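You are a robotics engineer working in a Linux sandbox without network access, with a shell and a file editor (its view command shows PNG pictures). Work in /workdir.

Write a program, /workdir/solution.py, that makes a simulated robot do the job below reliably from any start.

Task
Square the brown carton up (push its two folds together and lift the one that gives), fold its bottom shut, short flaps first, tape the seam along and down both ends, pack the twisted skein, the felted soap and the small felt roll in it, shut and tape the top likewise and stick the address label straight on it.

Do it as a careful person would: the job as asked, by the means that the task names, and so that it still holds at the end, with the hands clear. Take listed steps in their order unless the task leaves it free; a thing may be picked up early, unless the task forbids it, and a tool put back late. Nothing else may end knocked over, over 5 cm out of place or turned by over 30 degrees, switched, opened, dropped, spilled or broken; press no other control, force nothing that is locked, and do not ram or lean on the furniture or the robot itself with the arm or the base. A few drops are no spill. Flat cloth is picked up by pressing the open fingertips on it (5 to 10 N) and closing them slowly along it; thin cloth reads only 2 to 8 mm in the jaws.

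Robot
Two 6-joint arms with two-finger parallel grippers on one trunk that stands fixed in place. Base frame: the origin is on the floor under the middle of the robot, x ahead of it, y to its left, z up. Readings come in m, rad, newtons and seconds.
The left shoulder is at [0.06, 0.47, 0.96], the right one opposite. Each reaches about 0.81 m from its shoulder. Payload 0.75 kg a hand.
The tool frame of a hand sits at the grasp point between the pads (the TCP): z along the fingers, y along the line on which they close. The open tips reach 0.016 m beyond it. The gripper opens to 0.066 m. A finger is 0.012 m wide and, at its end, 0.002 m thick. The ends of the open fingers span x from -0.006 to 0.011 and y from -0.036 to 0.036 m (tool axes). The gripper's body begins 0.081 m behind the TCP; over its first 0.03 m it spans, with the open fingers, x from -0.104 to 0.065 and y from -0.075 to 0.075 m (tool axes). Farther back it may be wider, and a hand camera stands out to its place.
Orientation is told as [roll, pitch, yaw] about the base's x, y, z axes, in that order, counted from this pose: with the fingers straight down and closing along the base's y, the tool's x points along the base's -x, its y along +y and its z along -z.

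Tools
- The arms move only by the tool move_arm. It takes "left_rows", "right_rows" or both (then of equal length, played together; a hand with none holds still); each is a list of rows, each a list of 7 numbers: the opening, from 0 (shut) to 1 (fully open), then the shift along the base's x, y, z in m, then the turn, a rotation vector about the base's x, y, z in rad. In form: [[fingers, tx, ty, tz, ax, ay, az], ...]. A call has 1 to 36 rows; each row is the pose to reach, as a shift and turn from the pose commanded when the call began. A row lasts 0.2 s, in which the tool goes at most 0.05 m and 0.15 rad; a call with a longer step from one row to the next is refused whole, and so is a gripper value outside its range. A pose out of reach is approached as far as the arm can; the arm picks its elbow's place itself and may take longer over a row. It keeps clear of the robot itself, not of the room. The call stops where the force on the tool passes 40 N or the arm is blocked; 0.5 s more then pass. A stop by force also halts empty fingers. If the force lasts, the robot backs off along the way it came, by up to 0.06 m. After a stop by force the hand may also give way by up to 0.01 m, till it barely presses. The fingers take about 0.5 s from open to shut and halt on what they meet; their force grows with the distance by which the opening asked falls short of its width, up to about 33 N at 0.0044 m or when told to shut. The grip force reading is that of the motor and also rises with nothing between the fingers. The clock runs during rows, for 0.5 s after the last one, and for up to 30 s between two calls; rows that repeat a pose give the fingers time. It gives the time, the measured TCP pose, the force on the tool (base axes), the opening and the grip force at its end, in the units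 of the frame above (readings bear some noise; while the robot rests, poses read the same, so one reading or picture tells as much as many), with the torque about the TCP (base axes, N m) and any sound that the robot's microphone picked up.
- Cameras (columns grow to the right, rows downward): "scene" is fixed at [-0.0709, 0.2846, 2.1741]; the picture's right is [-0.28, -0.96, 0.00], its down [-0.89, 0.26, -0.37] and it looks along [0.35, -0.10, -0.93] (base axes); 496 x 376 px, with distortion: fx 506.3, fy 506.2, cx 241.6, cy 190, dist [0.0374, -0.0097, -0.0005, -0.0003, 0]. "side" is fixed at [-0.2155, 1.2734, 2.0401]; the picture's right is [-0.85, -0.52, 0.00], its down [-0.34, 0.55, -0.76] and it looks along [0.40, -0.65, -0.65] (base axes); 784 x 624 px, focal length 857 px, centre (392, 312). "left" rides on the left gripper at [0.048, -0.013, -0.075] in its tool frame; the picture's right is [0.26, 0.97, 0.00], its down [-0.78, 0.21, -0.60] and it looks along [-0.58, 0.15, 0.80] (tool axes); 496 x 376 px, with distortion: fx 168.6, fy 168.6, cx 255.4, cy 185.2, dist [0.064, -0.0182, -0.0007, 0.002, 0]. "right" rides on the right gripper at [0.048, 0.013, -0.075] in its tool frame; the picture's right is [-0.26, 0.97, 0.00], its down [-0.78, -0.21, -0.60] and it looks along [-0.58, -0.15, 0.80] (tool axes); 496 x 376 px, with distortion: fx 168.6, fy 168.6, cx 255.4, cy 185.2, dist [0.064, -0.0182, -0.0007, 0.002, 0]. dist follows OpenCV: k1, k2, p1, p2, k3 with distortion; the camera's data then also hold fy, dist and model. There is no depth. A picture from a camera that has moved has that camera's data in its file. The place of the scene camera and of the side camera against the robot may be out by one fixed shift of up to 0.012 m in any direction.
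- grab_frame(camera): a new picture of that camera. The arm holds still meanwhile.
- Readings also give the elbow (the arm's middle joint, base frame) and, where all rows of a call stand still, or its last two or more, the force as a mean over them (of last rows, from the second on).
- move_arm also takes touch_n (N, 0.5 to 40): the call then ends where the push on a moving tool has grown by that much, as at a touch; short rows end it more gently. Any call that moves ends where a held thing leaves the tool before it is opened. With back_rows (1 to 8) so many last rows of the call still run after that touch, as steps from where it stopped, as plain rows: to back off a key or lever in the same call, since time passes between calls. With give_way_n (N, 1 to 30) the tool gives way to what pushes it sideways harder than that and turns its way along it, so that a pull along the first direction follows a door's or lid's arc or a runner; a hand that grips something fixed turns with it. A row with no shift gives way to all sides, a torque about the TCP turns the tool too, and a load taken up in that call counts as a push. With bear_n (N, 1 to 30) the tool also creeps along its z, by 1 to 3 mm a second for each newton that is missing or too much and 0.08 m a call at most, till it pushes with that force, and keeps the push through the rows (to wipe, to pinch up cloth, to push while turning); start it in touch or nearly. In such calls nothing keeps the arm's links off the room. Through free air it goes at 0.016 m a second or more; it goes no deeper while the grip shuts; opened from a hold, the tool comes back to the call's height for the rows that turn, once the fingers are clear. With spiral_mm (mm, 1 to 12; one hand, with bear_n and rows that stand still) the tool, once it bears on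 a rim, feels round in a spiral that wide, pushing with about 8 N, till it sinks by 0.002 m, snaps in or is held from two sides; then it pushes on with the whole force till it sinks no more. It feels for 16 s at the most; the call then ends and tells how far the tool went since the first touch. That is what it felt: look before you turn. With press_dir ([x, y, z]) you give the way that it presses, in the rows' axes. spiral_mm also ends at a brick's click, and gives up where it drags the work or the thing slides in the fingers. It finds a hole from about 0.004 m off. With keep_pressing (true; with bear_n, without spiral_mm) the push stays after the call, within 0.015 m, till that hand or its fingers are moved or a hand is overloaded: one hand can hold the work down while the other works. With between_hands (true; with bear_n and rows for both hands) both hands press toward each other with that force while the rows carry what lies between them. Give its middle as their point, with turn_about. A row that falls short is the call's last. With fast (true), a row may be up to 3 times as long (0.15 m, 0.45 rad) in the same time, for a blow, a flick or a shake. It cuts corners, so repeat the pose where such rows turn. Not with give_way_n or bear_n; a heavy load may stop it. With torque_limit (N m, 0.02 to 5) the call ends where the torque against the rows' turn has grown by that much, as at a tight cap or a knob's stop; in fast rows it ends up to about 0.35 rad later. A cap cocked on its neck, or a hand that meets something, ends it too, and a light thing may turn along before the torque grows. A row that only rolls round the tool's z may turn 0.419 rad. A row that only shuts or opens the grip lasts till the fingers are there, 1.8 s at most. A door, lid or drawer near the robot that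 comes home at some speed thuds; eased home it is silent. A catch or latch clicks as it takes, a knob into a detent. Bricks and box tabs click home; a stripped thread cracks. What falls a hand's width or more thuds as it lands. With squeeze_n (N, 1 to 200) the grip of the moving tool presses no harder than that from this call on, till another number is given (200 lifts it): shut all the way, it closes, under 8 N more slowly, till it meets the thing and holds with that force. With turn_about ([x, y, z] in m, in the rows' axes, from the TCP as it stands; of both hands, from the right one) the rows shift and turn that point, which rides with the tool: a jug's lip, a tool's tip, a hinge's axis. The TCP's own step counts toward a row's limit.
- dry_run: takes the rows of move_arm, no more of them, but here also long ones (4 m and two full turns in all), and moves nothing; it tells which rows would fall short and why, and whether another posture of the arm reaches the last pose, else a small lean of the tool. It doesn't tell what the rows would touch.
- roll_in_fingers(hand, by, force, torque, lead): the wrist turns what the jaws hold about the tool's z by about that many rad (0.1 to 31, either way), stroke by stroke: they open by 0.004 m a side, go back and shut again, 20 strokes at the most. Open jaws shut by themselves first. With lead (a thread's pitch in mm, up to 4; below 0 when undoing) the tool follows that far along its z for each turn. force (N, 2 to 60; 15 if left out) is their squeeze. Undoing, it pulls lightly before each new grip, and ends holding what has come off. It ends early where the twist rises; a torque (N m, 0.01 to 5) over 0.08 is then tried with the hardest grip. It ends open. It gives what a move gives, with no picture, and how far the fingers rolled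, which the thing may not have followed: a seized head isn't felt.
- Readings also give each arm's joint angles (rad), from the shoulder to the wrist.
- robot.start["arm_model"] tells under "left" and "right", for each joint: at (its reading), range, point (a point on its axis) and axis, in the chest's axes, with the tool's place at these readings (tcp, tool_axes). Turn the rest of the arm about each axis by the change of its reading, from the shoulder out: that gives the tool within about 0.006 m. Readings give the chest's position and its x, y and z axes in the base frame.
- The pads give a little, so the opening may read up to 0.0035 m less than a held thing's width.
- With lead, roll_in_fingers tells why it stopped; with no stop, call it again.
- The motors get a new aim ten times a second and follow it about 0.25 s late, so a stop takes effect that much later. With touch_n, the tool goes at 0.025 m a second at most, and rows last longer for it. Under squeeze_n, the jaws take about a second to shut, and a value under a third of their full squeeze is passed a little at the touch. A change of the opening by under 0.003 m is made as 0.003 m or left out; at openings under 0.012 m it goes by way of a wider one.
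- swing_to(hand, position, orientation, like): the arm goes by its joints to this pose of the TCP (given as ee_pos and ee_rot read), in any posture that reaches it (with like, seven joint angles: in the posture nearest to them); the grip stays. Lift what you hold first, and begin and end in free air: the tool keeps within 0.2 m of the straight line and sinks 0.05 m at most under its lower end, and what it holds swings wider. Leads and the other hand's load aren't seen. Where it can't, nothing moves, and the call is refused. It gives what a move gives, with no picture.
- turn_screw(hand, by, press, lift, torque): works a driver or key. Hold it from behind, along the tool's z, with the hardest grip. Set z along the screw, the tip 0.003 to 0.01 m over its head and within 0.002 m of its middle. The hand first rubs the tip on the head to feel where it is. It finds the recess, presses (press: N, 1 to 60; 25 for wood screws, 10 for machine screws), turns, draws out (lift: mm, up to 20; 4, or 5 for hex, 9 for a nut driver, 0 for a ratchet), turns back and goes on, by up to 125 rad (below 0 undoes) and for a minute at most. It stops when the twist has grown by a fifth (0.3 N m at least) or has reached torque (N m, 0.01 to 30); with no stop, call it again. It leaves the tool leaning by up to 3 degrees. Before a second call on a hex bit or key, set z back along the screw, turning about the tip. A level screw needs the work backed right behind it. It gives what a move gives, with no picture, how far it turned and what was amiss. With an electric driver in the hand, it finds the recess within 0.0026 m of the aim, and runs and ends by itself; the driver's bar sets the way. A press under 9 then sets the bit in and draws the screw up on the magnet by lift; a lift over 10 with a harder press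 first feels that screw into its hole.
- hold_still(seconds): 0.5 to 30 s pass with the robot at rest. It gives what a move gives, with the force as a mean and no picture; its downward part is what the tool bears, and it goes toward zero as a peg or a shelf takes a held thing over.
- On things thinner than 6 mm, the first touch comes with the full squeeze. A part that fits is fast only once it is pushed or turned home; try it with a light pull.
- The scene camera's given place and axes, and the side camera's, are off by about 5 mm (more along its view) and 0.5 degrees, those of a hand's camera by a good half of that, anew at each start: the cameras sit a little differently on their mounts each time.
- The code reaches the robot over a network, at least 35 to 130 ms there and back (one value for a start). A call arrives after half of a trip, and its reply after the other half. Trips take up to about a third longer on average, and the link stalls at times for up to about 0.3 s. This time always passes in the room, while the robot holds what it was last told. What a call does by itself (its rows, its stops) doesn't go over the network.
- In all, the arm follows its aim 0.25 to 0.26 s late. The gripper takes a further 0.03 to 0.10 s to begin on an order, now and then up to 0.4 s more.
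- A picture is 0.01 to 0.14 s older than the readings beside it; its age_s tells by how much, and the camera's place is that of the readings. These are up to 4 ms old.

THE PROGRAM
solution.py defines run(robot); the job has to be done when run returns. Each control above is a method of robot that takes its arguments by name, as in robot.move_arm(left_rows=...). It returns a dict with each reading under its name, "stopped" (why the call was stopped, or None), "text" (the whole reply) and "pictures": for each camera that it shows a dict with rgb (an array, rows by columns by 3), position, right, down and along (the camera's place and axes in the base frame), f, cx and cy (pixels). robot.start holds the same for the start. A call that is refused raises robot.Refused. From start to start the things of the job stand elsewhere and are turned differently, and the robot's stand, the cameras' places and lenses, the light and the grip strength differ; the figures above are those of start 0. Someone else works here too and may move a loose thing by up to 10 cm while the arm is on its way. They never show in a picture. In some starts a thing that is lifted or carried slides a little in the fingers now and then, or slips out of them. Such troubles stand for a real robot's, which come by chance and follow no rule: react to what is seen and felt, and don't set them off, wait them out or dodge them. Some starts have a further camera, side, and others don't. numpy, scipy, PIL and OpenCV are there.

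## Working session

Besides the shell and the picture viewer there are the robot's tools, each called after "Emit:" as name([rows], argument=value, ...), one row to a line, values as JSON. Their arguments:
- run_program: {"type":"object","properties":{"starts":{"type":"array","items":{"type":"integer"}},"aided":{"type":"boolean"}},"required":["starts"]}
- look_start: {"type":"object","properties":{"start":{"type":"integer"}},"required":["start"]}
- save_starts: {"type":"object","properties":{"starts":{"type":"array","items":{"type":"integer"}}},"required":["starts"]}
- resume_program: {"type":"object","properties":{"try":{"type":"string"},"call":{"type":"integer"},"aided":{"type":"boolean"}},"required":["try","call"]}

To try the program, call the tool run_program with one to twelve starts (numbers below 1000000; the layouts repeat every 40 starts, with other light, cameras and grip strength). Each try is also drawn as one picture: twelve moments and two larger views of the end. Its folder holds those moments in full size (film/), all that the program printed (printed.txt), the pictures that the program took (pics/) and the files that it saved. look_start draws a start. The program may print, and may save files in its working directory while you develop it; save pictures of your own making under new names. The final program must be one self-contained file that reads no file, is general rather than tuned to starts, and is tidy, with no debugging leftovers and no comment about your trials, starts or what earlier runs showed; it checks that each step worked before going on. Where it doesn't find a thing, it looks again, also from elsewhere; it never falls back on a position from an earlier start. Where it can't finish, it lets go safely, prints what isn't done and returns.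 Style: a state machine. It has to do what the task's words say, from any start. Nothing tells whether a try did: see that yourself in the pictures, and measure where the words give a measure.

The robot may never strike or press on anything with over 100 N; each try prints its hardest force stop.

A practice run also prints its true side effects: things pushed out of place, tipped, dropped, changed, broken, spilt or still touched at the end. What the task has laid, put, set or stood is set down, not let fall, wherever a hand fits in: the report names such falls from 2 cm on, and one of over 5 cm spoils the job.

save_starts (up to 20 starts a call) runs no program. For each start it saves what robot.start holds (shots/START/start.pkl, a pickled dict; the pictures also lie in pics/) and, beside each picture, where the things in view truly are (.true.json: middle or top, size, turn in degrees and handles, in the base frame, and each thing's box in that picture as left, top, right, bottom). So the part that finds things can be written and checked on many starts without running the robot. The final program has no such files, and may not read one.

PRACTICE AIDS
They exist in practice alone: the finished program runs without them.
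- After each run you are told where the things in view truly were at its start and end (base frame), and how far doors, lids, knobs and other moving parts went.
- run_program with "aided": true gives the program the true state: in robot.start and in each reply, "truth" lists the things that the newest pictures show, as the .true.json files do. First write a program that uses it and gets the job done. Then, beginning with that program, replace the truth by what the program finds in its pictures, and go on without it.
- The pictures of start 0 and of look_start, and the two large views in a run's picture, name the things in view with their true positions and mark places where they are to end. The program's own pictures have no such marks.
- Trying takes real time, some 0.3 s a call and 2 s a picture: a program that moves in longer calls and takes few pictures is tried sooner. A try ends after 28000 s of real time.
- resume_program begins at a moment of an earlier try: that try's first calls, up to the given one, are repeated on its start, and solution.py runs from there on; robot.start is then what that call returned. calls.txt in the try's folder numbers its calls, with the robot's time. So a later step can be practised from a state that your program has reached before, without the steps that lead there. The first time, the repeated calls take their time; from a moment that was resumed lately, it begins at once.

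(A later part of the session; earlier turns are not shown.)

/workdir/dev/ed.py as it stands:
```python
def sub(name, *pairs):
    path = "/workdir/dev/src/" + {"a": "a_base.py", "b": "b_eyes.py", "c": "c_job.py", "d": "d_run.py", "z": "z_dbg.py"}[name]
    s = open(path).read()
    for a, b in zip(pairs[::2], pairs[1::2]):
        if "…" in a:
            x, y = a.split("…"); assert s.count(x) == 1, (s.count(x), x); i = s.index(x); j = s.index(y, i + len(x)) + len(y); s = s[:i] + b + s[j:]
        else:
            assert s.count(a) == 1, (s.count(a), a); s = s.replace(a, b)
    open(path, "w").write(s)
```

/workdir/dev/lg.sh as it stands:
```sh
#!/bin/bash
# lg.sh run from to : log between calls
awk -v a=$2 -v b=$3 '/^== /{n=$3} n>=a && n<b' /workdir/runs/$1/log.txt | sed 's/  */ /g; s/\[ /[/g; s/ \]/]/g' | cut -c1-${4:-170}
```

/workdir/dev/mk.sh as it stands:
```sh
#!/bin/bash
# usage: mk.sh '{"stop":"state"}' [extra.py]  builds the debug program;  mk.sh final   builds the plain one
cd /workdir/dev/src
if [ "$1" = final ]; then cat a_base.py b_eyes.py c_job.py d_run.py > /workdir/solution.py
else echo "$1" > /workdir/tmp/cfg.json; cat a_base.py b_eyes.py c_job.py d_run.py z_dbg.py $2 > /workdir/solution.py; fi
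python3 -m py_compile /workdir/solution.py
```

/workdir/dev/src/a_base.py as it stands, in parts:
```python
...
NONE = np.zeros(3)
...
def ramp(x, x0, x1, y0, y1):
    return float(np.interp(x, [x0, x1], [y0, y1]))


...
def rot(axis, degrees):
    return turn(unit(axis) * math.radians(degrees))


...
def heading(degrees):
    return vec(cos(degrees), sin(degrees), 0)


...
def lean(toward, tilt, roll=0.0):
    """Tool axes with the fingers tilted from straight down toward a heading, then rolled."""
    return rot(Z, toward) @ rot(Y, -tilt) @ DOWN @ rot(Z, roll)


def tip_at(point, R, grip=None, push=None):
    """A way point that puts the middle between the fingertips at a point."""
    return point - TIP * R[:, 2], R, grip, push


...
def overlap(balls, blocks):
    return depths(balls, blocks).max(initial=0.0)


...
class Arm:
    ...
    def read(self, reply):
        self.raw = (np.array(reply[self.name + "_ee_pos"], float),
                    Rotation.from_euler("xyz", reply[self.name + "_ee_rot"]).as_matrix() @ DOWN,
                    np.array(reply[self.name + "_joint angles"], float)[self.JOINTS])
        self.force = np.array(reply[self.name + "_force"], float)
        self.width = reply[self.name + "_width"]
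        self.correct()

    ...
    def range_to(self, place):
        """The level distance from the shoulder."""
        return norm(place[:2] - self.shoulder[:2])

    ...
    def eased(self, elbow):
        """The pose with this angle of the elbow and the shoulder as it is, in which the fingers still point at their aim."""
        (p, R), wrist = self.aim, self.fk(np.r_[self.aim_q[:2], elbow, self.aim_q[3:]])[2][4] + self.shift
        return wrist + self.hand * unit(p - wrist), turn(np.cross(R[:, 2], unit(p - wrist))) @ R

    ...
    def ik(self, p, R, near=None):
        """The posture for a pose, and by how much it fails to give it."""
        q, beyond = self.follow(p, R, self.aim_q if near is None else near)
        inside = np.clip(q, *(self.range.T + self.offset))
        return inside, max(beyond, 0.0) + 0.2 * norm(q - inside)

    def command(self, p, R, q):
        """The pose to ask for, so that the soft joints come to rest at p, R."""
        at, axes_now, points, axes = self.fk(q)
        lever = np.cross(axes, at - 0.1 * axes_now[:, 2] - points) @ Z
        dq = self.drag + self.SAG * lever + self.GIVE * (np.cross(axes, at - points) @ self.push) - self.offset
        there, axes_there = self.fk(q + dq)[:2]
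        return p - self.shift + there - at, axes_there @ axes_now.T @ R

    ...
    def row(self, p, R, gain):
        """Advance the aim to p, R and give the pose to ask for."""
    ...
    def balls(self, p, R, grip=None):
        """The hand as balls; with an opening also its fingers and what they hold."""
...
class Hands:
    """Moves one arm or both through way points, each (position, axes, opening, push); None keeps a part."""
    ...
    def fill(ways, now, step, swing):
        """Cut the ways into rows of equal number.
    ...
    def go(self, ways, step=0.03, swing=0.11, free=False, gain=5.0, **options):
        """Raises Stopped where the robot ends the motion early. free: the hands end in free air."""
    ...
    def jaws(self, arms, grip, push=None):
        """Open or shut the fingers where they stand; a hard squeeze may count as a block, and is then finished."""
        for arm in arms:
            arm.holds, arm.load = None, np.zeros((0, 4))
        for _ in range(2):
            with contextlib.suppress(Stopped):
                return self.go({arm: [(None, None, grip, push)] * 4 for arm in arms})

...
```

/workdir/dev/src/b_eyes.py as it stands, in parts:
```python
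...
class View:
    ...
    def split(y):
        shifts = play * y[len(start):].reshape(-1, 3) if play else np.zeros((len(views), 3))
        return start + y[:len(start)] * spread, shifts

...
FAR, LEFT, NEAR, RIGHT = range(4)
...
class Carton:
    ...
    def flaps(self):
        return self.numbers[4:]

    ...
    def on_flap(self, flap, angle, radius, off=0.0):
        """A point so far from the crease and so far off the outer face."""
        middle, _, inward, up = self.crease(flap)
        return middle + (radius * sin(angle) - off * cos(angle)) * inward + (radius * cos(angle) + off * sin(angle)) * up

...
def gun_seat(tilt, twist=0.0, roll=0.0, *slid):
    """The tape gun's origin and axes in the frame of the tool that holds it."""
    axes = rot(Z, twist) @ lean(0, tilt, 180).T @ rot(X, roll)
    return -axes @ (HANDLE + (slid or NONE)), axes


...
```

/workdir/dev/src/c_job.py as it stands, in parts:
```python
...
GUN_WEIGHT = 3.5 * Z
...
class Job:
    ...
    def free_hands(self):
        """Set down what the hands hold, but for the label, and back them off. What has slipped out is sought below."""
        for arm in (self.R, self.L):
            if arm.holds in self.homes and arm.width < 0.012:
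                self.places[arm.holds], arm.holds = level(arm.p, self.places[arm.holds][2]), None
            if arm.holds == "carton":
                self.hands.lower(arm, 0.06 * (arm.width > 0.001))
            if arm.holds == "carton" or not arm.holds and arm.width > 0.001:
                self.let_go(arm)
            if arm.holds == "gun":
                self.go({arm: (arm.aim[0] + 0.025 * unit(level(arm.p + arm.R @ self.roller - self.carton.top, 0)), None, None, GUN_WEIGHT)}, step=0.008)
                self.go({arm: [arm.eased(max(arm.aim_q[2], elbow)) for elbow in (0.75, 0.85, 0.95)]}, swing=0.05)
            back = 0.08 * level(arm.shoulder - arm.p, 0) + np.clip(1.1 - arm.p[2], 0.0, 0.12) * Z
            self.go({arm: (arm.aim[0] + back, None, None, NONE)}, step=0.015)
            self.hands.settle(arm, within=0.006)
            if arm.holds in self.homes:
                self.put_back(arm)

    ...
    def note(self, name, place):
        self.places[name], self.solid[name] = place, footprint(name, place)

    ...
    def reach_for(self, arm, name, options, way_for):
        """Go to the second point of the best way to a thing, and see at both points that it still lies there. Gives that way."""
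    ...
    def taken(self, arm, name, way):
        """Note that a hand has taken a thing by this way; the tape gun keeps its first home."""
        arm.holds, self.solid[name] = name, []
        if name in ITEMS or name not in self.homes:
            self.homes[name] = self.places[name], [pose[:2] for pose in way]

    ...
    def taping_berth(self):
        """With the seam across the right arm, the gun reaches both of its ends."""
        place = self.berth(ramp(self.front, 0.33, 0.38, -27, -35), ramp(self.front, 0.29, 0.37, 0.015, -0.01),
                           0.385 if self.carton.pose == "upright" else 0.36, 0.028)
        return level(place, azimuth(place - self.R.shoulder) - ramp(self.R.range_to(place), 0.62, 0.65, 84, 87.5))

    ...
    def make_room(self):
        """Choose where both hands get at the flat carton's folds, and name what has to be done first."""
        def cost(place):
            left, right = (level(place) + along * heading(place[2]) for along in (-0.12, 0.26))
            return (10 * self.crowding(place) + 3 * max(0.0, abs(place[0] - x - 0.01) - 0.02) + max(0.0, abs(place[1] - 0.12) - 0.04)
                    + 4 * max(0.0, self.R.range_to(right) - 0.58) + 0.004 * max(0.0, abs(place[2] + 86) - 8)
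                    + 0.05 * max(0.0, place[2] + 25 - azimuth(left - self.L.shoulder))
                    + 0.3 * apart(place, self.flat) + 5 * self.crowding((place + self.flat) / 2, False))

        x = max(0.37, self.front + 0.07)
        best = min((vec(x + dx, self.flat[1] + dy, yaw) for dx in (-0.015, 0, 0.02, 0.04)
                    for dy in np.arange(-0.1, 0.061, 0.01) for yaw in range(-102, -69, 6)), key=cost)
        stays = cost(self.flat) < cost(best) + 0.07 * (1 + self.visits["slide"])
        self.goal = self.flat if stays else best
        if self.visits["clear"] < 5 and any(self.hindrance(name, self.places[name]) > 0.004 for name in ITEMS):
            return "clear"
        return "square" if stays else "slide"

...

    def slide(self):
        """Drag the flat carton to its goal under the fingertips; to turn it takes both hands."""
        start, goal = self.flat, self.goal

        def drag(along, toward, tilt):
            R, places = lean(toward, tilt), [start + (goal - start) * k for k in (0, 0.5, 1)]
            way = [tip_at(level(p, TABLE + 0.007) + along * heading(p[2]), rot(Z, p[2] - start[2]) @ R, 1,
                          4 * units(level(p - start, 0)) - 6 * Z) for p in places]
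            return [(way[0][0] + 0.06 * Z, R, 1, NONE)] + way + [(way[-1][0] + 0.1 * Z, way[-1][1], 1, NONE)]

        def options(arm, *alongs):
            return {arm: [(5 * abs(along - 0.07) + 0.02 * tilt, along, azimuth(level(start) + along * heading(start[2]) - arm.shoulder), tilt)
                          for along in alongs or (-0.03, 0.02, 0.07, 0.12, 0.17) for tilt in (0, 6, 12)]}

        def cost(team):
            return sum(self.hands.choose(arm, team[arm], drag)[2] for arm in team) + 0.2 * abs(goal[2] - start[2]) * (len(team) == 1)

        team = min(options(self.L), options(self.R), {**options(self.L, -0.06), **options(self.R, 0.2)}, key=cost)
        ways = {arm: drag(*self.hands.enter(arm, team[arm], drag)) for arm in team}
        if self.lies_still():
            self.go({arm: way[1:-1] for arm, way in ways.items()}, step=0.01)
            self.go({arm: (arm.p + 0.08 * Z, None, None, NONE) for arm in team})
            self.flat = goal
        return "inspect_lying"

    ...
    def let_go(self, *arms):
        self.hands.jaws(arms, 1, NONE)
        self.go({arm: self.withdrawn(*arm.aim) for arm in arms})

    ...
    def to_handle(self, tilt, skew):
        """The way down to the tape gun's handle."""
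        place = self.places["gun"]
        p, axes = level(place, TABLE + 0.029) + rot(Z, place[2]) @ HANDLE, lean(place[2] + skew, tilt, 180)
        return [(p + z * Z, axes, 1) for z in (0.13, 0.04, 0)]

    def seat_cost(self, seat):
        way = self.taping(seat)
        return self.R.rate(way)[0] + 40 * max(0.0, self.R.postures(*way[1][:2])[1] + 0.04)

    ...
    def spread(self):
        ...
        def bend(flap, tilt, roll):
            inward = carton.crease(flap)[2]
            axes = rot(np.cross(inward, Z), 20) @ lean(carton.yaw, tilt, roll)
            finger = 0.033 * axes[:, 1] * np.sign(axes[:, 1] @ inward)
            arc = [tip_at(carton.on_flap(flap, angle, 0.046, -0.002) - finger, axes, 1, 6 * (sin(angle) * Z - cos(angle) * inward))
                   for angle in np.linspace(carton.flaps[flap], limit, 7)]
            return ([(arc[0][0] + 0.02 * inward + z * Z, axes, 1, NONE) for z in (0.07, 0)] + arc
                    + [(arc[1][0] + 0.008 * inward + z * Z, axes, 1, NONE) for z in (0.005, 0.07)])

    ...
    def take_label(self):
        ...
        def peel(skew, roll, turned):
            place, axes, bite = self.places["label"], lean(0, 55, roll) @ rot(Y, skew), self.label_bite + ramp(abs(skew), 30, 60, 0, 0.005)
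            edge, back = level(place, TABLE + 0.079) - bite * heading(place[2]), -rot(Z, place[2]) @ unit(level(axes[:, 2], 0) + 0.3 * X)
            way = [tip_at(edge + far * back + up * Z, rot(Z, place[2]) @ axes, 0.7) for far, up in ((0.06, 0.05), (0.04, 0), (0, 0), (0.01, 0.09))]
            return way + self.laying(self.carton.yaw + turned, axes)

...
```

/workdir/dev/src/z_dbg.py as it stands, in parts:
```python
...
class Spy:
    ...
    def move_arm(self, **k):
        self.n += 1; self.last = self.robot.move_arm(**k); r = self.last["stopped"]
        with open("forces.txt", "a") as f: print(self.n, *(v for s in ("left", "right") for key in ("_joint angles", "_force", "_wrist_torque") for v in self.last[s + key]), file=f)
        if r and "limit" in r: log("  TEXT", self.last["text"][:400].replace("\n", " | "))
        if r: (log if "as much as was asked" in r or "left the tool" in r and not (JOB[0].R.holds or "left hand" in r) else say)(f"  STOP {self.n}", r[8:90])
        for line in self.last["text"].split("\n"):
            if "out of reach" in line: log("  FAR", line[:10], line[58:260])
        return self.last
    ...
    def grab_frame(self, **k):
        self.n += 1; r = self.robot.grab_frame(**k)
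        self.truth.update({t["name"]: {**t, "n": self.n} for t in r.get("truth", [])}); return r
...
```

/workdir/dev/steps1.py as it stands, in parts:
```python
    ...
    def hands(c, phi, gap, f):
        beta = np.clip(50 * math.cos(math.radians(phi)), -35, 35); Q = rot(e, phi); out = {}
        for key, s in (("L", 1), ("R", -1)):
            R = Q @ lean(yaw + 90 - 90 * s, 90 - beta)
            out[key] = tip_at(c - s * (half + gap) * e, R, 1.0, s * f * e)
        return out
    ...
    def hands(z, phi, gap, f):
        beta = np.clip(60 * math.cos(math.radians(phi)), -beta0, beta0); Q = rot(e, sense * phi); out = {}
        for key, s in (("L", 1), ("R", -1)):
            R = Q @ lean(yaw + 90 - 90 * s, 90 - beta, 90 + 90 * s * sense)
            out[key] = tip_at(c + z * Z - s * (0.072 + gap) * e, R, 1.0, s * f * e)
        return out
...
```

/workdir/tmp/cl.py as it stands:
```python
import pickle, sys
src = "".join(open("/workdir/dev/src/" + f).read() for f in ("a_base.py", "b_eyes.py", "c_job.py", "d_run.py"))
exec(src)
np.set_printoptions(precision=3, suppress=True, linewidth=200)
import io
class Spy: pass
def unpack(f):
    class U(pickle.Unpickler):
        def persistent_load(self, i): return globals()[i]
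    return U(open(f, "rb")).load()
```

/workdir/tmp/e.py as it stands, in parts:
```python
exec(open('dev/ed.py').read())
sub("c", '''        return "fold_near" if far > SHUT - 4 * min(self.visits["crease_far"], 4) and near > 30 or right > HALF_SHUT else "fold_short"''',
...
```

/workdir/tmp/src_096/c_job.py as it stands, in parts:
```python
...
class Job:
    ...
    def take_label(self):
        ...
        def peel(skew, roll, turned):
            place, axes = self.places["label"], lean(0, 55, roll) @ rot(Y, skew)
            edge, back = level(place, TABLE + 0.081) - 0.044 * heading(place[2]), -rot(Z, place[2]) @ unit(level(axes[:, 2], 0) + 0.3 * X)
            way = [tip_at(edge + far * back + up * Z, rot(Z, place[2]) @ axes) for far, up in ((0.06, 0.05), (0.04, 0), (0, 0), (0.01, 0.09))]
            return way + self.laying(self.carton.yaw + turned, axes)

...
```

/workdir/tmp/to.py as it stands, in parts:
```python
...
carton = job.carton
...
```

```bash
cd /workdir && python3 - <<'E'
exec(open('dev/ed.py').read())
sub("c",'''            place, axes, bite = self.places["label"], lean(0, 55, roll) @ rot(Y, skew), self.label_bite + ramp(abs(skew), 30, 60, 0, 0.005)
''','''            place, axes = self.places["label"], lean(0, 55, roll) @ rot(Y, skew)
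            bite = self.label_bite + np.interp(skew, [-60, 0, 30, 60], [0.012, 0, 0, 0.005])
''',
'''            arc = [tip_at(carton.on_flap(flap, angle, 0.046, -0.002) - finger''','''            radius = 0.056 if carton.flaps[flap] > min(carton.flaps[[LEFT, RIGHT]]) + 8 else 0.046
            arc = [tip_at(carton.on_flap(flap, angle, radius, -0.002) - finger''',
'''        return [(p + z * Z, axes, 1) for z in (0.13, 0.04, 0)]
''','''        back = ramp(self.R.range_to(p), 0.56, 0.63, 0, 0.06) * heading(place[2])
        return [(p + z * Z - k * back, axes, 1) for z, k in ((0.13, 1), (0.04, 0), (0, 0))]
''',
'''"""The way down to the tape gun's handle."""''','''"""The way down to the tape gun's handle; it slants where the arm would be too stretched to lift the gun."""''',
'''    def take_gun(self):…        return "right_gun"
''','''    def grasp_gun(self, options):
        """Shut the right hand on the gun's handle and lift it; tells whether it holds it. Options: dislike, tilt and skew."""
        R = self.R
        way = self.reach_for(R, "gun", options, self.to_handle)
        self.go({R: way[2]}, step=0.012)
        self.hands.jaws([R], 0)
        if not 0.018 < R.width < 0.026:
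            self.let_go(R)
            return False
        self.taken(R, "gun", way)
        self.seat = gun_seat(math.degrees(math.acos(-R.R[2, 2])))
        return True

    def take_gun(self):
        if not self.grasp_gun([(self.seat_cost(gun_seat(tilt)) + 0.04 * abs(skew), tilt, skew)
                               for tilt in range(25, 41, 5) for skew in (-6, -3, 0, 3, 6)]):
            return "take_gun"
        self.go({self.R: (self.to_handle(0, 0)[0][0], None, None, GUN_WEIGHT)}, step=0.015)
        return "right_gun"
''',
'''"""Shut the right hand on the gun's handle and lift it; tells''','''"""Shut the right hand on the gun's handle; tells''',
'''    def slide(self):''','''    def ease_gun(self):
        """The tape gun keeps the carton too far from the right arm: move it aside by less than it may be out of place."""
        R, shift = self.R, -0.03 * Y
        if self.grasp_gun([(0.0, tilt, 0) for tilt in (25, 30, 35, 40)]):
            place, way = self.homes["gun"]
            self.homes["gun"] = place + shift, [(p + shift, axes) for p, axes in way]
            self.go({R: (R.aim[0] + shift, None, None, 0.7 * GUN_WEIGHT)}, step=0.005)
            self.let_go(R)
            self.note("gun", place + shift)
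        return "make_room"

    def slide(self):''',
'''        x = max(0.37, self.front + 0.07)
''','''        if "gun" not in self.homes and self.R.range_to(self.taping_berth()) > 0.645:
            return "ease_gun"
        x = max(0.37, self.front + 0.07)
''',
'''                self.go({arm: [arm.eased(max(arm.aim_q[2], elbow)) for elbow in (0.75, 0.85, 0.95)]}, swing=0.05)
''','''                bent = [arm.eased(max(arm.aim_q[2], elbow)) for elbow in (0.7, 0.78, 0.86, 0.95)]
                below = self.solid["stand"] + self.solid["table"]
                self.go({arm: [arm.aim] + [(p, axes) for p, axes in bent if not overlap(arm.balls(p - 0.02 * Z, axes), below)]}, swing=0.05)
''')
E
dev/mk.sh '{"max":6,"lines":3}'
```

```text
(no output)
```

Emit:
run_program(starts=[106,146], aided=true)

```text
start 106: the program ran to its end; ended at 1083 s after 612 calls; force stops 1, the hardest at 40 N; side effects: none; picture: runs/147_start106/film.png
truly, at the start (base frame, m): twisted skein middle [0.528, 0.482, 0.758], turned 81.0 degrees; brown carton inside top [0.455, 0.195, 0.813], turned -87.0 degrees; felted soap middle [0.633, 0.456, 0.756], turned -113.0 degrees; small felt roll middle [0.55, 0.367, 0.759], turned 1.0 degrees; address label middle [0.498, -0.323, 0.815], turned -75.0 degrees; brown carton back bottom flap middle [0.421, 0.053, 0.751], turned to 0.0 degrees (shut 90.0, open 0.0); brown carton back wall middle [0.507, 0.058, 0.751], turned to 178.0 degrees (shut 90.0, open 0.0); brown carton front bottom flap middle [0.414, 0.193, 0.742], turned to 0.0 degrees (shut 90.0, open 0.0); brown carton back top flap middle [0.593, 0.062, 0.751], turned to 0.0 degrees (shut 90.0, open 0.0); brown carton left bottom flap middle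 [0.416, 0.228, 0.748], turned to 0.0 degrees (shut 90.0, open 0.0); brown carton left wall middle [0.498, 0.232, 0.748], turned to 2.0 degrees (shut 90.0, open 0.0); teal tape gun middle [0.643, -0.107, 0.769], turned 7.0 degrees; label feeder middle [0.523, -0.317, 0.777], turned -75.0 degrees; brown carton front top flap middle [0.586, 0.202, 0.742], turned to 0.0 degrees (shut 90.0, open 0.0); brown carton left top flap middle [0.58, 0.236, 0.748], turned to 0.0 degrees (shut 90.0, open 0.0)
truly, at the end (base frame, m): brown carton middle [0.427, -0.043, 0.792], turned 146.0 degrees; twisted skein middle [0.416, -0.006, 0.766], turned 150.0 degrees; brown carton inside top [0.466, 0.016, 0.748], turned 146.0 degrees; felted soap middle [0.462, 0.056, 0.762], turned 150.0 degrees; small felt roll middle [0.433, 0.027, 0.789], turned -28.0 degrees; address label middle [0.448, 0.003, 0.845], turned -122.0 degrees; brown carton right top flap middle [0.405, 0.059, 0.839], turned to 89.9 degrees (shut 90.0, open 0.0); brown carton front top flap middle [0.446, -0.014, 0.843], turned to 90.3 degrees (shut 90.0, open 0.0); brown carton back top flap middle [0.481, 0.05, 0.843], turned to 90.3 degrees (shut 90.0, open 0.0); brown carton left top flap middle [0.522, -0.023, 0.839], turned to 90.7 degrees (shut 90.0, open 0.0); brown carton right wall middle [0.375, 0.077, 0.792], turned to 87.2 degrees (shut 90.0, open 0.0); brown carton back wall middle [0.501, 0.08, 0.792], turned to 92.8 degrees (shut 90.0, open 0.0); brown carton left wall middle [0.553, -0.041, 0.792], turned to 87.2 degrees (shut 90.0, open 0.0); label feeder middle [0.523, -0.317, 0.777], turned -75.0 degrees; brown carton front bottom flap middle [0.446, -0.014, 0.742], turned to 90.0 degrees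 (shut 90.0, open 0.0); brown carton back bottom flap middle [0.481, 0.05, 0.742], turned to 90.0 degrees (shut 90.0, open 0.0)
truly, parts that move: brown carton back bottom flap turns from 90 (shut) to 0 (open) degrees: 0 at the start, 0 to 90.4 on the way, 90 at the end; brown carton back wall turns from 90 (shut) to 0 (open) degrees: 178 at the start, 45 to 178 on the way, 92.8 at the end; brown carton front bottom flap turns from 90 (shut) to 0 (open) degrees: 0 at the start, -5.1 to 90.6 on the way, 90 at the end; brown carton back top flap turns from 90 (shut) to 0 (open) degrees: 0 at the start, -33.1 to 90.4 on the way, 90.3 at the end; brown carton left bottom flap turns from 90 (shut) to 0 (open) degrees: 0 at the start, -2.3 to 102.2 on the way, 89.7 at the end; brown carton left wall turns from 90 (shut) to 0 (open) degrees: 2 at the start, 2 to 135 on the way, 87.2 at the end; brown carton front top flap turns from 90 (shut) to 0 (open) degrees: 0 at the start, -30.6 to 90.4 on the way, 90.3 at the end; brown carton left top flap turns from 90 (shut) to 0 (open) degrees: 0 at the start, -4.4 to 163.4 on the way, 90.7 at the end
  choose right [0.17, 48.133, 12.0] [ 0.8  1.1  0.6  0.   1.3 -0. ] 4.96
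  choose right [0.17, 48.264, 12.0] [ 0.8  1.1  0.6  0.   1.3 -0. ] 4.49
  REACH square:1555 right short 0.012 to [ 0.469 -0.056  0.889] q [ 0.79  0.96  0.58  0.    1.6  -0.84]
  REACH square:1557 right short 0.026 to [0.469 0.054 0.828] q [ 0.85  1.04  0.7   0.21  1.01 -0.85]
  REACH square:1558 right short 0.026 to [ 0.462 -0.083  0.967] q [ 0.76  0.83  0.58 -0.    1.74 -0.87]
  FIT 164 bot 0.453 0.020 -36 sh0 q0.72 -2,-1,-0@91/92 -3,3,-0@3/1 -1,2,-0@100/101 0,-1,1@91/90
  FIT 167 bot 0.454 0.020 -36 sh1 q0.71 -2,-1,-0@91/92 -3,3,-0@3/1 -1,1,-0@101/101 1,-1,1@90/91
  STOP 182 in row 8 (right hand): the force on the tool passed its limit at 40 N (the reading
take_gun: stopped in row 8 (right hand): the force on the tool passed its limit at 40 N (the readings are from after the stop); the commanded pose is now the measured one
put_gun: right hand out of reach, approached as far as the arm can: row 5 (row 5: the arm is stretched; short by 0.006 m and 0.0 rad)
  FIT 303 on  0.452 0.050 1 sh-1 q0.81 -2,3,1@3/0 -2,-2,2@3/1 ? -2,-2,-1@6/3
  choose left [0.015, -20.0, 0.0, 10.0] [ 1.5  0.5  2.  -1.4  1.3  2.5] 4.03
survey@0 make_room@31 ease_gun@31 make_room@41 slide@41 inspect_lying@45 make_room@49 slide@49 inspect_lying@55 make_room@59 square@59 inspect_lying@78 stand_up@82 short@96 crease_far@121 near@135 right@158 left@167 take_gun@174 recover@182 inspect@193 right@197 left@203 take_gun@210 right_gun@221 tape@226 put_gun@263 recover@265 inspect@277 check_tape@281 tip_over@289 set_upright@303 spread@318 pick@330 stow@342 pick@354 stow@368 pick@381 stow@391 pick@402 gather@408 short@420 crease_far@445 near@459 right@482 left@488 take_gun@495 right_gun@503 tape@509 put_gun@548 check_tape@553 take_label@565 stick_label@577 press_label@599 -> done

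start 146: the program ran to its end; ended at 1120 s after 646 calls; force stops 0; side effects: none; picture: runs/147_start146/film.png
truly, at the start (base frame, m): twisted skein middle [0.528, 0.482, 0.758], turned 81.0 degrees; brown carton inside top [0.455, 0.195, 0.813], turned -87.0 degrees; felted soap middle [0.633, 0.456, 0.756], turned -113.0 degrees; small felt roll middle [0.55, 0.367, 0.759], turned 1.0 degrees; address label middle [0.498, -0.323, 0.815], turned -75.0 degrees; brown carton back bottom flap middle [0.421, 0.053, 0.751], turned to 0.0 degrees (shut 90.0, open 0.0); brown carton left bottom flap middle [0.416, 0.228, 0.748], turned to 0.0 degrees (shut 90.0, open 0.0); brown carton right bottom flap middle [0.426, 0.018, 0.744], turned to -0.0 degrees (shut 90.0, open 0.0); brown carton front bottom flap middle [0.414, 0.193, 0.742], turned to 0.0 degrees (shut 90.0, open 0.0); brown carton left wall middle [0.498, 0.232, 0.748], turned to 2.0 degrees (shut 90.0, open 0.0); brown carton back wall middle [0.507, 0.058, 0.751], turned to 178.0 degrees (shut 90.0, open 0.0); brown carton right wall middle [0.508, 0.022, 0.744], turned to 2.0 degrees (shut 90.0, open 0.0); brown carton left top flap middle [0.58, 0.236, 0.748], turned to 0.0 degrees (shut 90.0, open 0.0); brown carton front top flap middle [0.586, 0.202, 0.742], turned to 0.0 degrees (shut 90.0, open 0.0); brown carton right top flap middle [0.591, 0.027, 0.744], turned to -0.0 degrees (shut 90.0, open 0.0); brown carton back top flap middle [0.593, 0.062, 0.751], turned to 0.0 degrees (shut 90.0, open 0.0)
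truly, at the end (base frame, m): brown carton middle [0.425, -0.034, 0.792], turned 145.0 degrees; twisted skein middle [0.416, 0.003, 0.766], turned 145.0 degrees; brown carton inside top [0.467, 0.024, 0.748], turned 145.0 degrees; felted soap middle [0.461, 0.067, 0.762], turned 144.0 degrees; small felt roll middle [0.432, 0.038, 0.788], turned -34.0 degrees; address label middle [0.455, 0.01, 0.845], turned -127.0 degrees; brown carton right top flap middle [0.407, 0.069, 0.839], turned to 90.0 degrees (shut 90.0, open 0.0); brown carton front top flap middle [0.446, -0.005, 0.843], turned to 90.3 degrees (shut 90.0, open 0.0); brown carton back top flap middle [0.482, 0.058, 0.843], turned to 90.3 degrees (shut 90.0, open 0.0); brown carton left top flap middle [0.521, -0.016, 0.839], turned to 90.7 degrees (shut 90.0, open 0.0); brown carton right wall middle [0.377, 0.088, 0.792], turned to 87.3 degrees (shut 90.0, open 0.0); brown carton back wall middle [0.503, 0.087, 0.792], turned to 92.7 degrees (shut 90.0, open 0.0); brown carton left wall middle [0.551, -0.035, 0.792], turned to 87.3 degrees (shut 90.0, open 0.0); brown carton right bottom flap middle [0.407, 0.069, 0.745], turned to 89.7 degrees (shut 90.0, open 0.0); label feeder middle [0.523, -0.317, 0.777], turned -75.0 degrees; brown carton front bottom flap middle [0.446, -0.005, 0.742], turned to 90.0 degrees (shut 90.0, open 0.0)
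truly, parts that move: brown carton back bottom flap turns from 90 (shut) to 0 (open) degrees: 0 at the start, -0.5 to 90.4 on the way, 90 at the end; brown carton left bottom flap turns from 90 (shut) to 0 (open) degrees: 0 at the start, -2.1 to 104.5 on the way, 89.7 at the end; brown carton right bottom flap turns from 90 (shut) to 0 (open) degrees: -0 at the start, -1.2 to 172 on the way, 89.7 at the end; brown carton front bottom flap turns from 90 (shut) to 0 (open) degrees: 0 at the start, -4.5 to 90.7 on the way, 90 at the end; brown carton left wall turns from 90 (shut) to 0 (open) degrees: 2 at the start, 2 to 135 on the way, 87.3 at the end; brown carton back wall turns from 90 (shut) to 0 (open) degrees: 178 at the start, 45 to 178 on the way, 92.7 at the end; brown carton right wall turns from 90 (shut) to 0 (open) degrees: 2 at the start, 2 to 135 on the way, 87.3 at the end; brown carton left top flap turns from 90 (shut) to 0 (open) degrees: 0 at the start, -2.2 to 168.9 on the way, 90.7 at the end
  choose right [0.17, 48.082, 12.0] [ 0.8  1.1  0.6  0.   1.3 -0. ] 4.91
  choose right [0.17, 48.139, 12.0] [ 0.8  1.1  0.6  0.   1.3 -0. ] 4.46
  REACH square:1555 right short 0.012 to [ 0.463 -0.049  0.887] q [ 0.8   0.97  0.58  0.    1.6  -0.81]
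  REACH square:1557 right short 0.026 to [0.464 0.061 0.825] q [ 0.87  1.05  0.68  0.19  1.01 -0.82]
  REACH square:1558 right short 0.026 to [ 0.457 -0.076  0.965] q [ 0.78  0.83  0.58  0.    1.74 -0.84]
  choose left [-90.0] [ 0.5  0.9  0.6  0.8  1.7 -0.1] 3.73
  FIT 263 on  0.454 0.050 1 sh-2 q0.77 -1,3,1@2/1 -0,-2,3@2/1 ? -0,-2,-2@7/6
  tape [ 0.51  0.52  0.51  0.44  0.45  0.46  0.42 -0.03 -0.02  0.6   0.58]
survey@0 make_room@32 ease_gun@32 make_room@42 slide@42 inspect_lying@46 make_room@50 slide@50 inspect_lying@56 make_room@60 square@60 inspect_lying@79 stand_up@83 short@97 crease_far@122 near@136 right@159 left@165 take_gun@172 right_gun@180 tape@185 put_gun@236 check_tape@241 tip_over@249 set_upright@263 spread@278 pick@290 stow@300 pick@312 stow@326 pick@339 stow@349 pick@360 gather@366 short@378 crease_far@403 near@416 right@439 left@445 take_gun@452 right_gun@460 tape@466 put_gun@503 check_tape@508 left@517 take_gun@524 right_gun@532 tape@538 put_gun@579 check_tape@584 take_label@596 stick_label@611 press_label@633 -> done
```

```bash
cd /workdir && dev/lg.sh 147_start106 31 41 150 | grep -v " fit"; dev/lg.sh 147_start106 174 183 150 | grep -E "choose|jaws|take_gun|free_h"; dev/lg.sh 147_start106 210 221 150 | grep -E "spot|choose|jaws|take_gun"; dev/lg.sh 147_start106 263 266 170 | head -12; cat dev/tp.sh; dev/lg.sh 147_start146 466 467 150 | head -40
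```

```text
== make_room 31
== ease_gun 31
 choose right [35.0, 0.0] [0.7 0.5 1.5 -0.5 0.7 -2.2] 0.11
 [32 58s travel:543] r [0.54 -0.135 0.888] e[1 0 2] r0 F[-6 -4 1] w0.066
 spot gun [0.638 -0.106 7.058] 0.68 err [-5. 1.] 0
 [35 60s reach_for:1299] r [0.599 -0.127 0.797] e[-1 1 2] r0 F[-6 -4 2] w0.066
 spot gun [0.635 -0.108 6.799] 0.83 err [-8. -1.] -0
 [37 61s grasp_gun:1822] r [0.6 -0.128 0.758] e[1 0 2] r0 F[-5 -2 2] w0.066
 [38 64s jaws:413] r [0.602 -0.128 0.758] e[2 1 2] r1 F[-1 0 1] w0.0218
 [39 65s ease_gun:1481] r [0.599 -0.15 0.758] e[-1 8 2] r1 F[8 7 -3] w0.0218 T0.34 g33
 [40 67s jaws:413] r [0.601 -0.16 0.755] e[1 -1 -1] r0 F[6 4 -3] w0.066
 [41 68s let_go:1598] r [0.579 -0.163 0.802] e[-1 -1 -7] r1 F[7 6 -5] w0.066
== take_gun 174
 choose right [25.0, 0.0] [0.6 0.6 1.3 -0.3 0.9 -2.5] 0.58
 [181 316s jaws:413] r [0.594 -0.15 0.755] e[1 1 0] r0 F[-4 -3 4] w0.0218
 [182 318s take_gun:1835] r [0.561 -0.17 0.757] e[0 0 0] r0 F[-8 -5 0] w0.0218 T0.18 g33
 ^ raised in take_gun:1835
 [183 320s free_hands:1240] r [0.587 -0.181 0.756] e[5 2 0] r1 F[-8 -6 0] w0.0218 T0.08 g33
 [184 322s free_hands:1243] r [0.587 -0.181 0.756] e[5 2 0] r1 F[-10 -4 0] w0.0218 T0.07 g33
 [185 324s free_hands:1245] r [0.54 -0.207 0.859] e[1 0 -18] r1 F[9 6 -8] w0.0218 T0.17 g33
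 choose right [] [0.7 0.5 1.6 -0.5 0.6 -2.2] 0.27
 [189 333s jaws:413] r [0.606 -0.158 0.774] e[6 0 15] r2 F[-5 -2 3] w0.066
 [191 336s jaws:413] l [0.392 0.06 0.917] e[1 -1 4] r1 F[-2 3 7] w0.0658
 [193 341s free_hands:1245] l [0.348 0.103 1.085] e[-1 -1 3] r1 F[1 -1 -3] w0.066
== take_gun 210
 choose right [25.0, 0.0] [0.6 0.6 1.3 -0.3 0.9 -2.5] 0.60
 spot gun [0.641 -0.146 11.302] 0.53 None
 choose right [25.0, 0.0] [0.6 0.6 1.4 -0.2 0.8 -2.6] 0.54
 spot gun [0.64 -0.146 10.391] 0.54 err [-8. 1.] 0
 spot gun [0.64 -0.148 10.16] 0.68 err [-8. -1.] 0
 [220 382s jaws:413] r [0.601 -0.171 0.755] e[0 0 0] r0 F[-3 -2 2] w0.0218
 [221 385s take_gun:1835] r [0.557 -0.179 0.877] e[0 0 -7] r1 F[11 5 -7] w0.0218 T0.12 g33
== put_gun 263
 held 28/4 roller [0.17 0.045 0.095] q0.79
 choose right [] [0.7 0.5 1.6 -0.5 0.6 -2.2] 0.42
 FAR right hand row 5 (row 5: the arm is stretched; short by 0.006 m and 0.0 rad)
 TROUBLE right hand out of reach, approached as far as the arm can: row 5 (row 5: the arm is stretched; short by 0.006 m and 0.0 rad)
 [265 459s travel:543] r [0.303 0.112 1.27] e[0 0 0] r0 F[-1 -4 -4] w0.0222 T0.25 g33
 ^ raised in travel:543
== recover 265
 [266 461s free_hands:1240] r [0.28 0.121 1.256] e[2 8 -4] r2 F[3 12 0] w0.0222 T0.27 g33
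 REACH free_hands:1240 right short 0.015 to [0.269 0.102 1.268] q [1.36 0.46 0.58 -0.51 1.1 0.06]
 [267 464s free_hands:1243] r [0.322 0.149 1.287] e[3 3 12] r1 F[2 11 0] w0.0218 T0.42 g33
 [268 467s free_hands:1245] r [0.303 0.103 1.278] e[4 5 3] r1 F[3 12 0] w0.0218 T0.42 g33
#!/bin/bash
/workdir/dev/lg.sh $1 $2 $3 150 | grep -v "travel\|^ fit\|spot\|REACH\|FIT" | sed 's/ w0.0\([0-9]*\)/ w\1/; s/ [0-9]*s roll_tape:[0-9]*//; s/ F\[[^]]*\]//; s/ roller \[[^ ]* \([^ ]*\) [^]]*\] q.*/ \1/; s/ r \[[^]]*\]//' | paste -sd'|' | sed 's/| heard/ H/g; s/| rips/ n/g; s/| held/ h/g' | tr '|' '\n'
== tape 466
 choose right [] [0.6 0.5 1.2 0.4 0.5 -0.6] 0.62
 [467 819s travel:543] r [0.589 -0.054 1.079] e[-4 2 2] r1 F[-8 -5 -6] w0.0218 T0.26 g21
 held 28/-0 roller [0.171 0.031 0.095] q0.82
 [469 823s roll_tape:1897] r [0.63 -0.088 0.992] e[1 -1 1] r1 F[-9 -3 -3] w0.0218 T0.10 g21
 rips0 at [143 1 -36]
 held 28/0 roller [0.172 0.034 0.094] q0.81
 [471 825s roll_tape:1897] r [0.604 -0.057 0.983] e[-15 23 -5] r5 F[12 3 -4] w0.023 T0.68 g21
 heard rip
 rips1 at [103 4 -44]
 held 27/-5 roller [0.177 0.017 0.09] q0.82
 [473 828s roll_tape:1897] r [0.572 -0.035 1.025] e[-21 22 -11] r6 F[13 4 -6] w0.0244 T0.51 g21
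 held 26/-12 roller [0.179 -0.002 0.09] q0.79
 [475 832s roll_tape:1897] r [0.504 0.012 1.044] e[-2 1 -1] r1 F[5 7 -1] w0.0218 T0.13 g21
 heard snap, rip
 held 25/0 roller [0.179 0.033 0.088] q0.81
 [477 834s roll_tape:1897] r [0.484 0.02 1.039] e[3 -7 -6] r4 F[5 6 1] w0.0218 T0.56 g21
 heard rip
 rips2 at [84 -7 10]
 held 26/-1 roller [0.179 0.03 0.089] q0.81
 [479 835s roll_tape:1897] r [0.474 0.035 1.046] e[6 -3 -3] r3 F[-2 -5 3] w0.0218 T0.53 g21
 heard rip
 rips1 at [46 0 10]
 [480 838s tape:1956] l [0.451 0.146 0.893] e[1 0 -1] r0 F[6 -5 -2] w0.0517
 choose left [-90.0] [0.5 1. 0.6 0.8 1.7 -0.1] 2.96
 [481 843s travel:543] l [0.499 0.081 0.894] e[2 0 2] r1 F[-12 6 0] w0.0
 [482 844s steady:1944] l [0.493 0.06 0.862] e[1 -1 6] r1 F[1 0 2] w0.0
 REACH steady:1944 left short 0.014 to [0.499 0.07 0.867] q [0.5 1.1 0.58 0.78 1.59 -0.17]
 [483 846s steady:1945] l [0.491 0.062 0.84] e[-1 1 -4] r1 F[5 -1 15] w0.0
 REACH steady:1945 left short 0.013 to [0.499 0.07 0.855] q [0.5 1.12 0.58 0.78 1.58 -0.18]
 held 25/-2 roller [0.179 0.027 0.088] q0.81
 [485 849s roll_tape:1897] r [0.413 0.08 1.041] e[7 -3 -4] r3 F[-2 -6 5] w0.022 T0.50 g22
 heard rip, rip
 held 25/-2 roller [0.18 0.027 0.086] q0.81
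 [487 853s roll_tape:1897] r [0.322 0.147 1.008] e[6 -1 -8] r3 F[-1 -9 2] w0.0221 T0.54 g21
 heard rip, rip, rip
 held 25/-3 roller [0.181 0.025 0.087] q0.81
 [489 858s roll_tape:1897] r [0.219 0.205 0.935] e[2 0 -1] r2 F[0 -11 -2] w0.0218 T0.55 g21
 heard rip, rip
 rips7 at [-134 0 -7]
```

```bash
cd /workdir && sed -n 180,184p runs/147_start106/calls.txt | cut -c1-900; awk '$1>=180 && $1<=185' runs/147_start106/forces.txt | cut -d' ' -f1,15-; grep -c . runs/147_start106/calls.txt; cat > tmp/e.py <<'E'
exec(open('/workdir/tmp/cl.py').read())
state, j = unpack('/workdir/runs/147_start106/state174.pkl')
R=j.R; way=j.to_handle(25,0); R.aim=way[2][:2]; R.aim_q=R.ik(*way[2][:2],np.array([.6,.9,1.1,-.3,.8,-2.4]))[0]; R.push=NONE
R.drag=R.FRICTION*np.array([0,1,1,0,-1,0]); c0=R.command(*R.aim,R.aim_q)
rows=Hands.fill({R:[(way[0][0],None,None,GUN_WEIGHT)]},{R:(*R.aim,0,NONE)},0.015,0.11)[R]
for p,A,g,R.push in rows:
    c=R.row(p,A,5); print((c[0]-c0[0]), R.aim_q)
E
python3 tmp/e.py
```

```text
180 314.6 s move_arm
181 316.4 s move_arm
182 318.5 s move_arm
183 319.9 s move_arm
184 321.6 s move_arm
180 0.593 0.916 0.0 1.143 -0.258 0.712 -2.435 -1.1 -1.0 2.7 -0.07 0.16 -0.09
181 0.593 0.916 0.0 1.145 -0.26 0.705 -2.433 -4.0 -2.7 3.6 0.05 0.09 -0.05
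182 0.599 0.836 0.0 1.269 -0.25 0.763 -2.426 -7.8 -5.0 0.0 -0.04 0.15 0.09
183 0.553 0.881 0.0 1.185 -0.225 0.778 -2.492 -8.2 -5.5 0.0 0.05 0.04 0.05
184 0.553 0.881 0.0 1.183 -0.225 0.78 -2.492 -10.0 -4.5 0.0 0.06 -0.01 0.04
185 0.559 0.557 0.0 1.412 -0.194 0.901 -2.531 8.9 6.2 -7.8 -0.05 0.16 0.02
612
[-0.     0.002  0.017] [ 0.587  0.902  1.166 -0.298  0.701 -2.485]
[-0.003  0.002  0.025] [ 0.59   0.876  1.185 -0.297  0.707 -2.485]
[-0.008  0.001  0.038] [ 0.594  0.839  1.212 -0.295  0.718 -2.485]
[-0.013  0.001  0.052] [ 0.598  0.802  1.236 -0.293  0.732 -2.485]
[-0.018  0.     0.065] [ 0.602  0.766  1.257 -0.291  0.747 -2.486]
[-0.023 -0.     0.079] [ 0.606  0.731  1.276 -0.288  0.764 -2.488]
[-0.028 -0.001  0.092] [ 0.61   0.697  1.292 -0.285  0.782 -2.489]
[-0.033 -0.002  0.106] [ 0.615  0.664  1.306 -0.281  0.801 -2.492]
[-0.038 -0.002  0.119] [ 0.619  0.632  1.317 -0.278  0.822 -2.494]
[-0.043 -0.003  0.133] [ 0.624  0.601  1.326 -0.275  0.845 -2.497]
[-0.048 -0.004  0.146] [ 0.628  0.571  1.333 -0.271  0.869 -2.5  ]
```

```bash
cd /workdir && cat > solution.py <<'E'
import numpy as np
def show(r):
    print(r["time_s"], r["right_ee_pos"], [r["right_joint angles"][k] for k in (1,3,5)], r["right_force"], (r["stopped"] or "")[8:60])
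def run(robot):
    show(robot.start)
    d=np.array([-0.0048,0,0.0135])
    for k in range(10):
        show(robot.move_arm(right_rows=[[0,*d.tolist(),0,0,0]]))
    for n in (10,20,30):
        show(robot.move_arm(right_rows=[[0,*(-d*k/2).tolist(),0,0,0] for k in range(1,21)]))
        print("n",n)
        r=robot.move_arm(right_rows=[[0,*(d*k*10/n).tolist(),0,0,0] for k in range(1,n+1)]); show(r)
        if r["stopped"]: print(r["text"][-500:]); return
E
```

```text
(no output)
```

Emit:
resume_program(try="147_start106", call=181, aided=true)

```text
start 106: the program ran to its end; ended at 353 s after 16 calls; force stops 2, the hardest at 40 N; side effects: order back bottom is still touched; order front bottom is still touched; order gun is still touched; picture: runs/148_start106/film.png
truly, at the start (base frame, m): twisted skein middle [0.528, 0.482, 0.758], turned 81.0 degrees; brown carton inside top [0.455, 0.195, 0.813], turned -87.0 degrees; felted soap middle [0.633, 0.456, 0.756], turned -113.0 degrees; small felt roll middle [0.55, 0.367, 0.759], turned 1.0 degrees; address label middle [0.498, -0.323, 0.815], turned -75.0 degrees; brown carton back bottom flap middle [0.421, 0.053, 0.751], turned to 0.0 degrees (shut 90.0, open 0.0); brown carton back wall middle [0.507, 0.058, 0.751], turned to 178.0 degrees (shut 90.0, open 0.0); brown carton front bottom flap middle [0.414, 0.193, 0.742], turned to 0.0 degrees (shut 90.0, open 0.0); brown carton back top flap middle [0.593, 0.062, 0.751], turned to 0.0 degrees (shut 90.0, open 0.0); brown carton left bottom flap middle [0.416, 0.228, 0.748], turned to 0.0 degrees (shut 90.0, open 0.0); brown carton left wall middle [0.498, 0.232, 0.748], turned to 2.0 degrees (shut 90.0, open 0.0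); teal tape gun middle [0.643, -0.107, 0.769], turned 7.0 degrees; label feeder middle [0.523, -0.317, 0.777], turned -75.0 degrees; brown carton front top flap middle [0.586, 0.202, 0.742], turned to 0.0 degrees (shut 90.0, open 0.0); brown carton left top flap middle [0.58, 0.236, 0.748], turned to 0.0 degrees (shut 90.0, open 0.0)
truly, at the end (base frame, m): brown carton middle [0.412, -0.033, 0.862], turned -35.0 degrees; twisted skein middle [0.528, 0.482, 0.758], turned 81.0 degrees; brown carton inside top [0.451, 0.027, 0.908], turned -35.0 degrees; felted soap middle [0.633, 0.456, 0.756], turned -113.0 degrees; small felt roll middle [0.55, 0.367, 0.759], turned 1.0 degrees; address label middle [0.498, -0.323, 0.815], turned -75.0 degrees; brown carton left bottom flap middle [0.394, 0.064, 0.909], turned to 89.4 degrees (shut 90.0, open 0.0); brown carton left wall middle [0.367, 0.085, 0.86], turned to 87.2 degrees (shut 90.0, open 0.0); teal tape gun middle [0.601, -0.131, 0.865], turned 6.0 degrees; brown carton front bottom flap middle [0.43, -0.003, 0.92], turned to 79.9 degrees (shut 90.0, open 0.0); brown carton back bottom flap middle [0.477, 0.053, 0.919], turned to 82.9 degrees (shut 90.0, open 0.0); brown carton right wall middle [0.543, -0.036, 0.866], turned to 87.2 degrees (shut 90.0, open 0.0); brown carton back wall middle [0.498, 0.082, 0.864], turned to 92.8 degrees (shut 90.0, open 0.0); brown carton right bottom flap middle [0.513, -0.014, 0.912], turned to 89.5 degrees (shut 90.0, open 0.0); brown carton right top flap middle [0.545, -0.036, 0.784], turned to 1.0 degrees (shut 90.0, open 0.0); brown carton left top flap middle [0.37, 0.085, 0.778], turned to 0.2 degrees (shut 90.0, open 0.0)
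truly, parts that move: brown carton back bottom flap turns from 90 (shut) to 0 (open) degrees: 0 at the start, 0 to 90.3 on the way, 82.9 at the end; brown carton back wall turns from 90 (shut) to 0 (open) degrees: 178 at the start, 45 to 178 on the way, 92.8 at the end; brown carton front bottom flap turns from 90 (shut) to 0 (open) degrees: 0 at the start, -5.1 to 90.6 on the way, 79.9 at the end; brown carton back top flap turns from 90 (shut) to 0 (open) degrees: 0 at the start, -0.1 to 1.5 on the way, 1.3 at the end; brown carton left bottom flap turns from 90 (shut) to 0 (open) degrees: 0 at the start, -2.3 to 102.2 on the way, 89.4 at the end; brown carton left wall turns from 90 (shut) to 0 (open) degrees: 2 at the start, 2 to 135 on the way, 87.2 at the end; brown carton front top flap turns from 90 (shut) to 0 (open) degrees: 0 at the start, 0 to 16.6 on the way, 4.5 at the end; brown carton left top flap turns from 90 (shut) to 0 (open) degrees: 0 at the start, -4.4 to 0.8 on the way, 0.2 at the end
316.4 [0.588, -0.1538, 0.7726] [0.916, 1.145, 0.705] [-4.2, -2.4, 4.1] 
317.3 [0.5835, -0.1568, 0.7727] [0.902, 1.168, 0.707] [9.6, 6.0, -0.8] 
318.1 [0.5753, -0.1604, 0.7743] [0.883, 1.196, 0.726] [10.7, 6.5, -8.1] 
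319.0 [0.5695, -0.1668, 0.7813] [0.852, 1.227, 0.742] [11.3, 5.7, -10.2] 
319.8 [0.5658, -0.1698, 0.7881] [0.829, 1.243, 0.761] [15.6, 8.9, -12.8] 
320.7 [0.5596, -0.1719, 0.7861] [0.824, 1.258, 0.775] [27.5, 16.2, -17.2] 
321.8 [0.5515, -0.1746, 0.7805] [0.824, 1.272, 0.794] [-6.6, -4.1, 0.0] in row 1 (right hand): the force on the tool passed 
322.6 [0.5484, -0.1758, 0.7814] [0.817, 1.279, 0.803] [9.2, 6.2, -6.0] 
323.5 [0.5411, -0.1787, 0.7882] [0.791, 1.306, 0.824] [8.9, 6.0, -9.2] 
324.3 [0.5366, -0.1778, 0.8028] [0.752, 1.323, 0.841] [9.0, 6.7, -8.6] 
325.2 [0.5326, -0.1783, 0.8164] [0.719, 1.335, 0.864] [9.0, 6.8, -8.6] 
329.9 [0.5994, -0.1542, 0.7689] [0.956, 1.079, 0.726] [5.9, 3.0, -0.8] in row 20 (right hand): the force on the tool passed
n 10
332.5 [0.55, -0.1554, 0.8846] [0.654, 1.23, 0.929] [8.2, 6.2, -7.7] 
337.2 [0.5938, -0.1526, 0.7734] [0.939, 1.093, 0.742] [-9.7, -5.4, 1.0] 
n 20
341.8 [0.5504, -0.1561, 0.8857] [0.651, 1.234, 0.927] [10.1, 7.8, -8.3] 
346.4 [0.5938, -0.1534, 0.7728] [0.939, 1.096, 0.738] [-8.5, -4.6, 0.9] 
n 30
353.1 [0.5499, -0.1566, 0.8849] [0.651, 1.236, 0.925] [9.3, 7.3, -7.3]
```

```bash
cd /workdir && cat > solution.py <<'E'
import numpy as np
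def show(r):
    print(r["time_s"], r["right_ee_pos"], [r["right_joint angles"][k] for k in (1,3,5)], r["right_force"], r["right_wrist_torque"], (r["stopped"] or "")[8:60], [l for l in r["text"].split("\n") if "heard" in l])
def run(robot):
    d=np.array([-0.0048,0,0.0135])
    for k in range(5):
        show(robot.move_arm(right_rows=[[0,*d.tolist(),0,0,0]]))
    for c in ("scene","right","left"): r=robot.grab_frame(camera=c); print([(t["name"],t["centre"],t.get("tilt")) for t in r["truth"] if "gun" in t["name"]])
    show(robot.hold_still(seconds=3))
    for k in range(3):
        show(robot.move_arm(right_rows=[[1,0,0,0,0,0,0]]*3))
E
```

```text
(no output)
```

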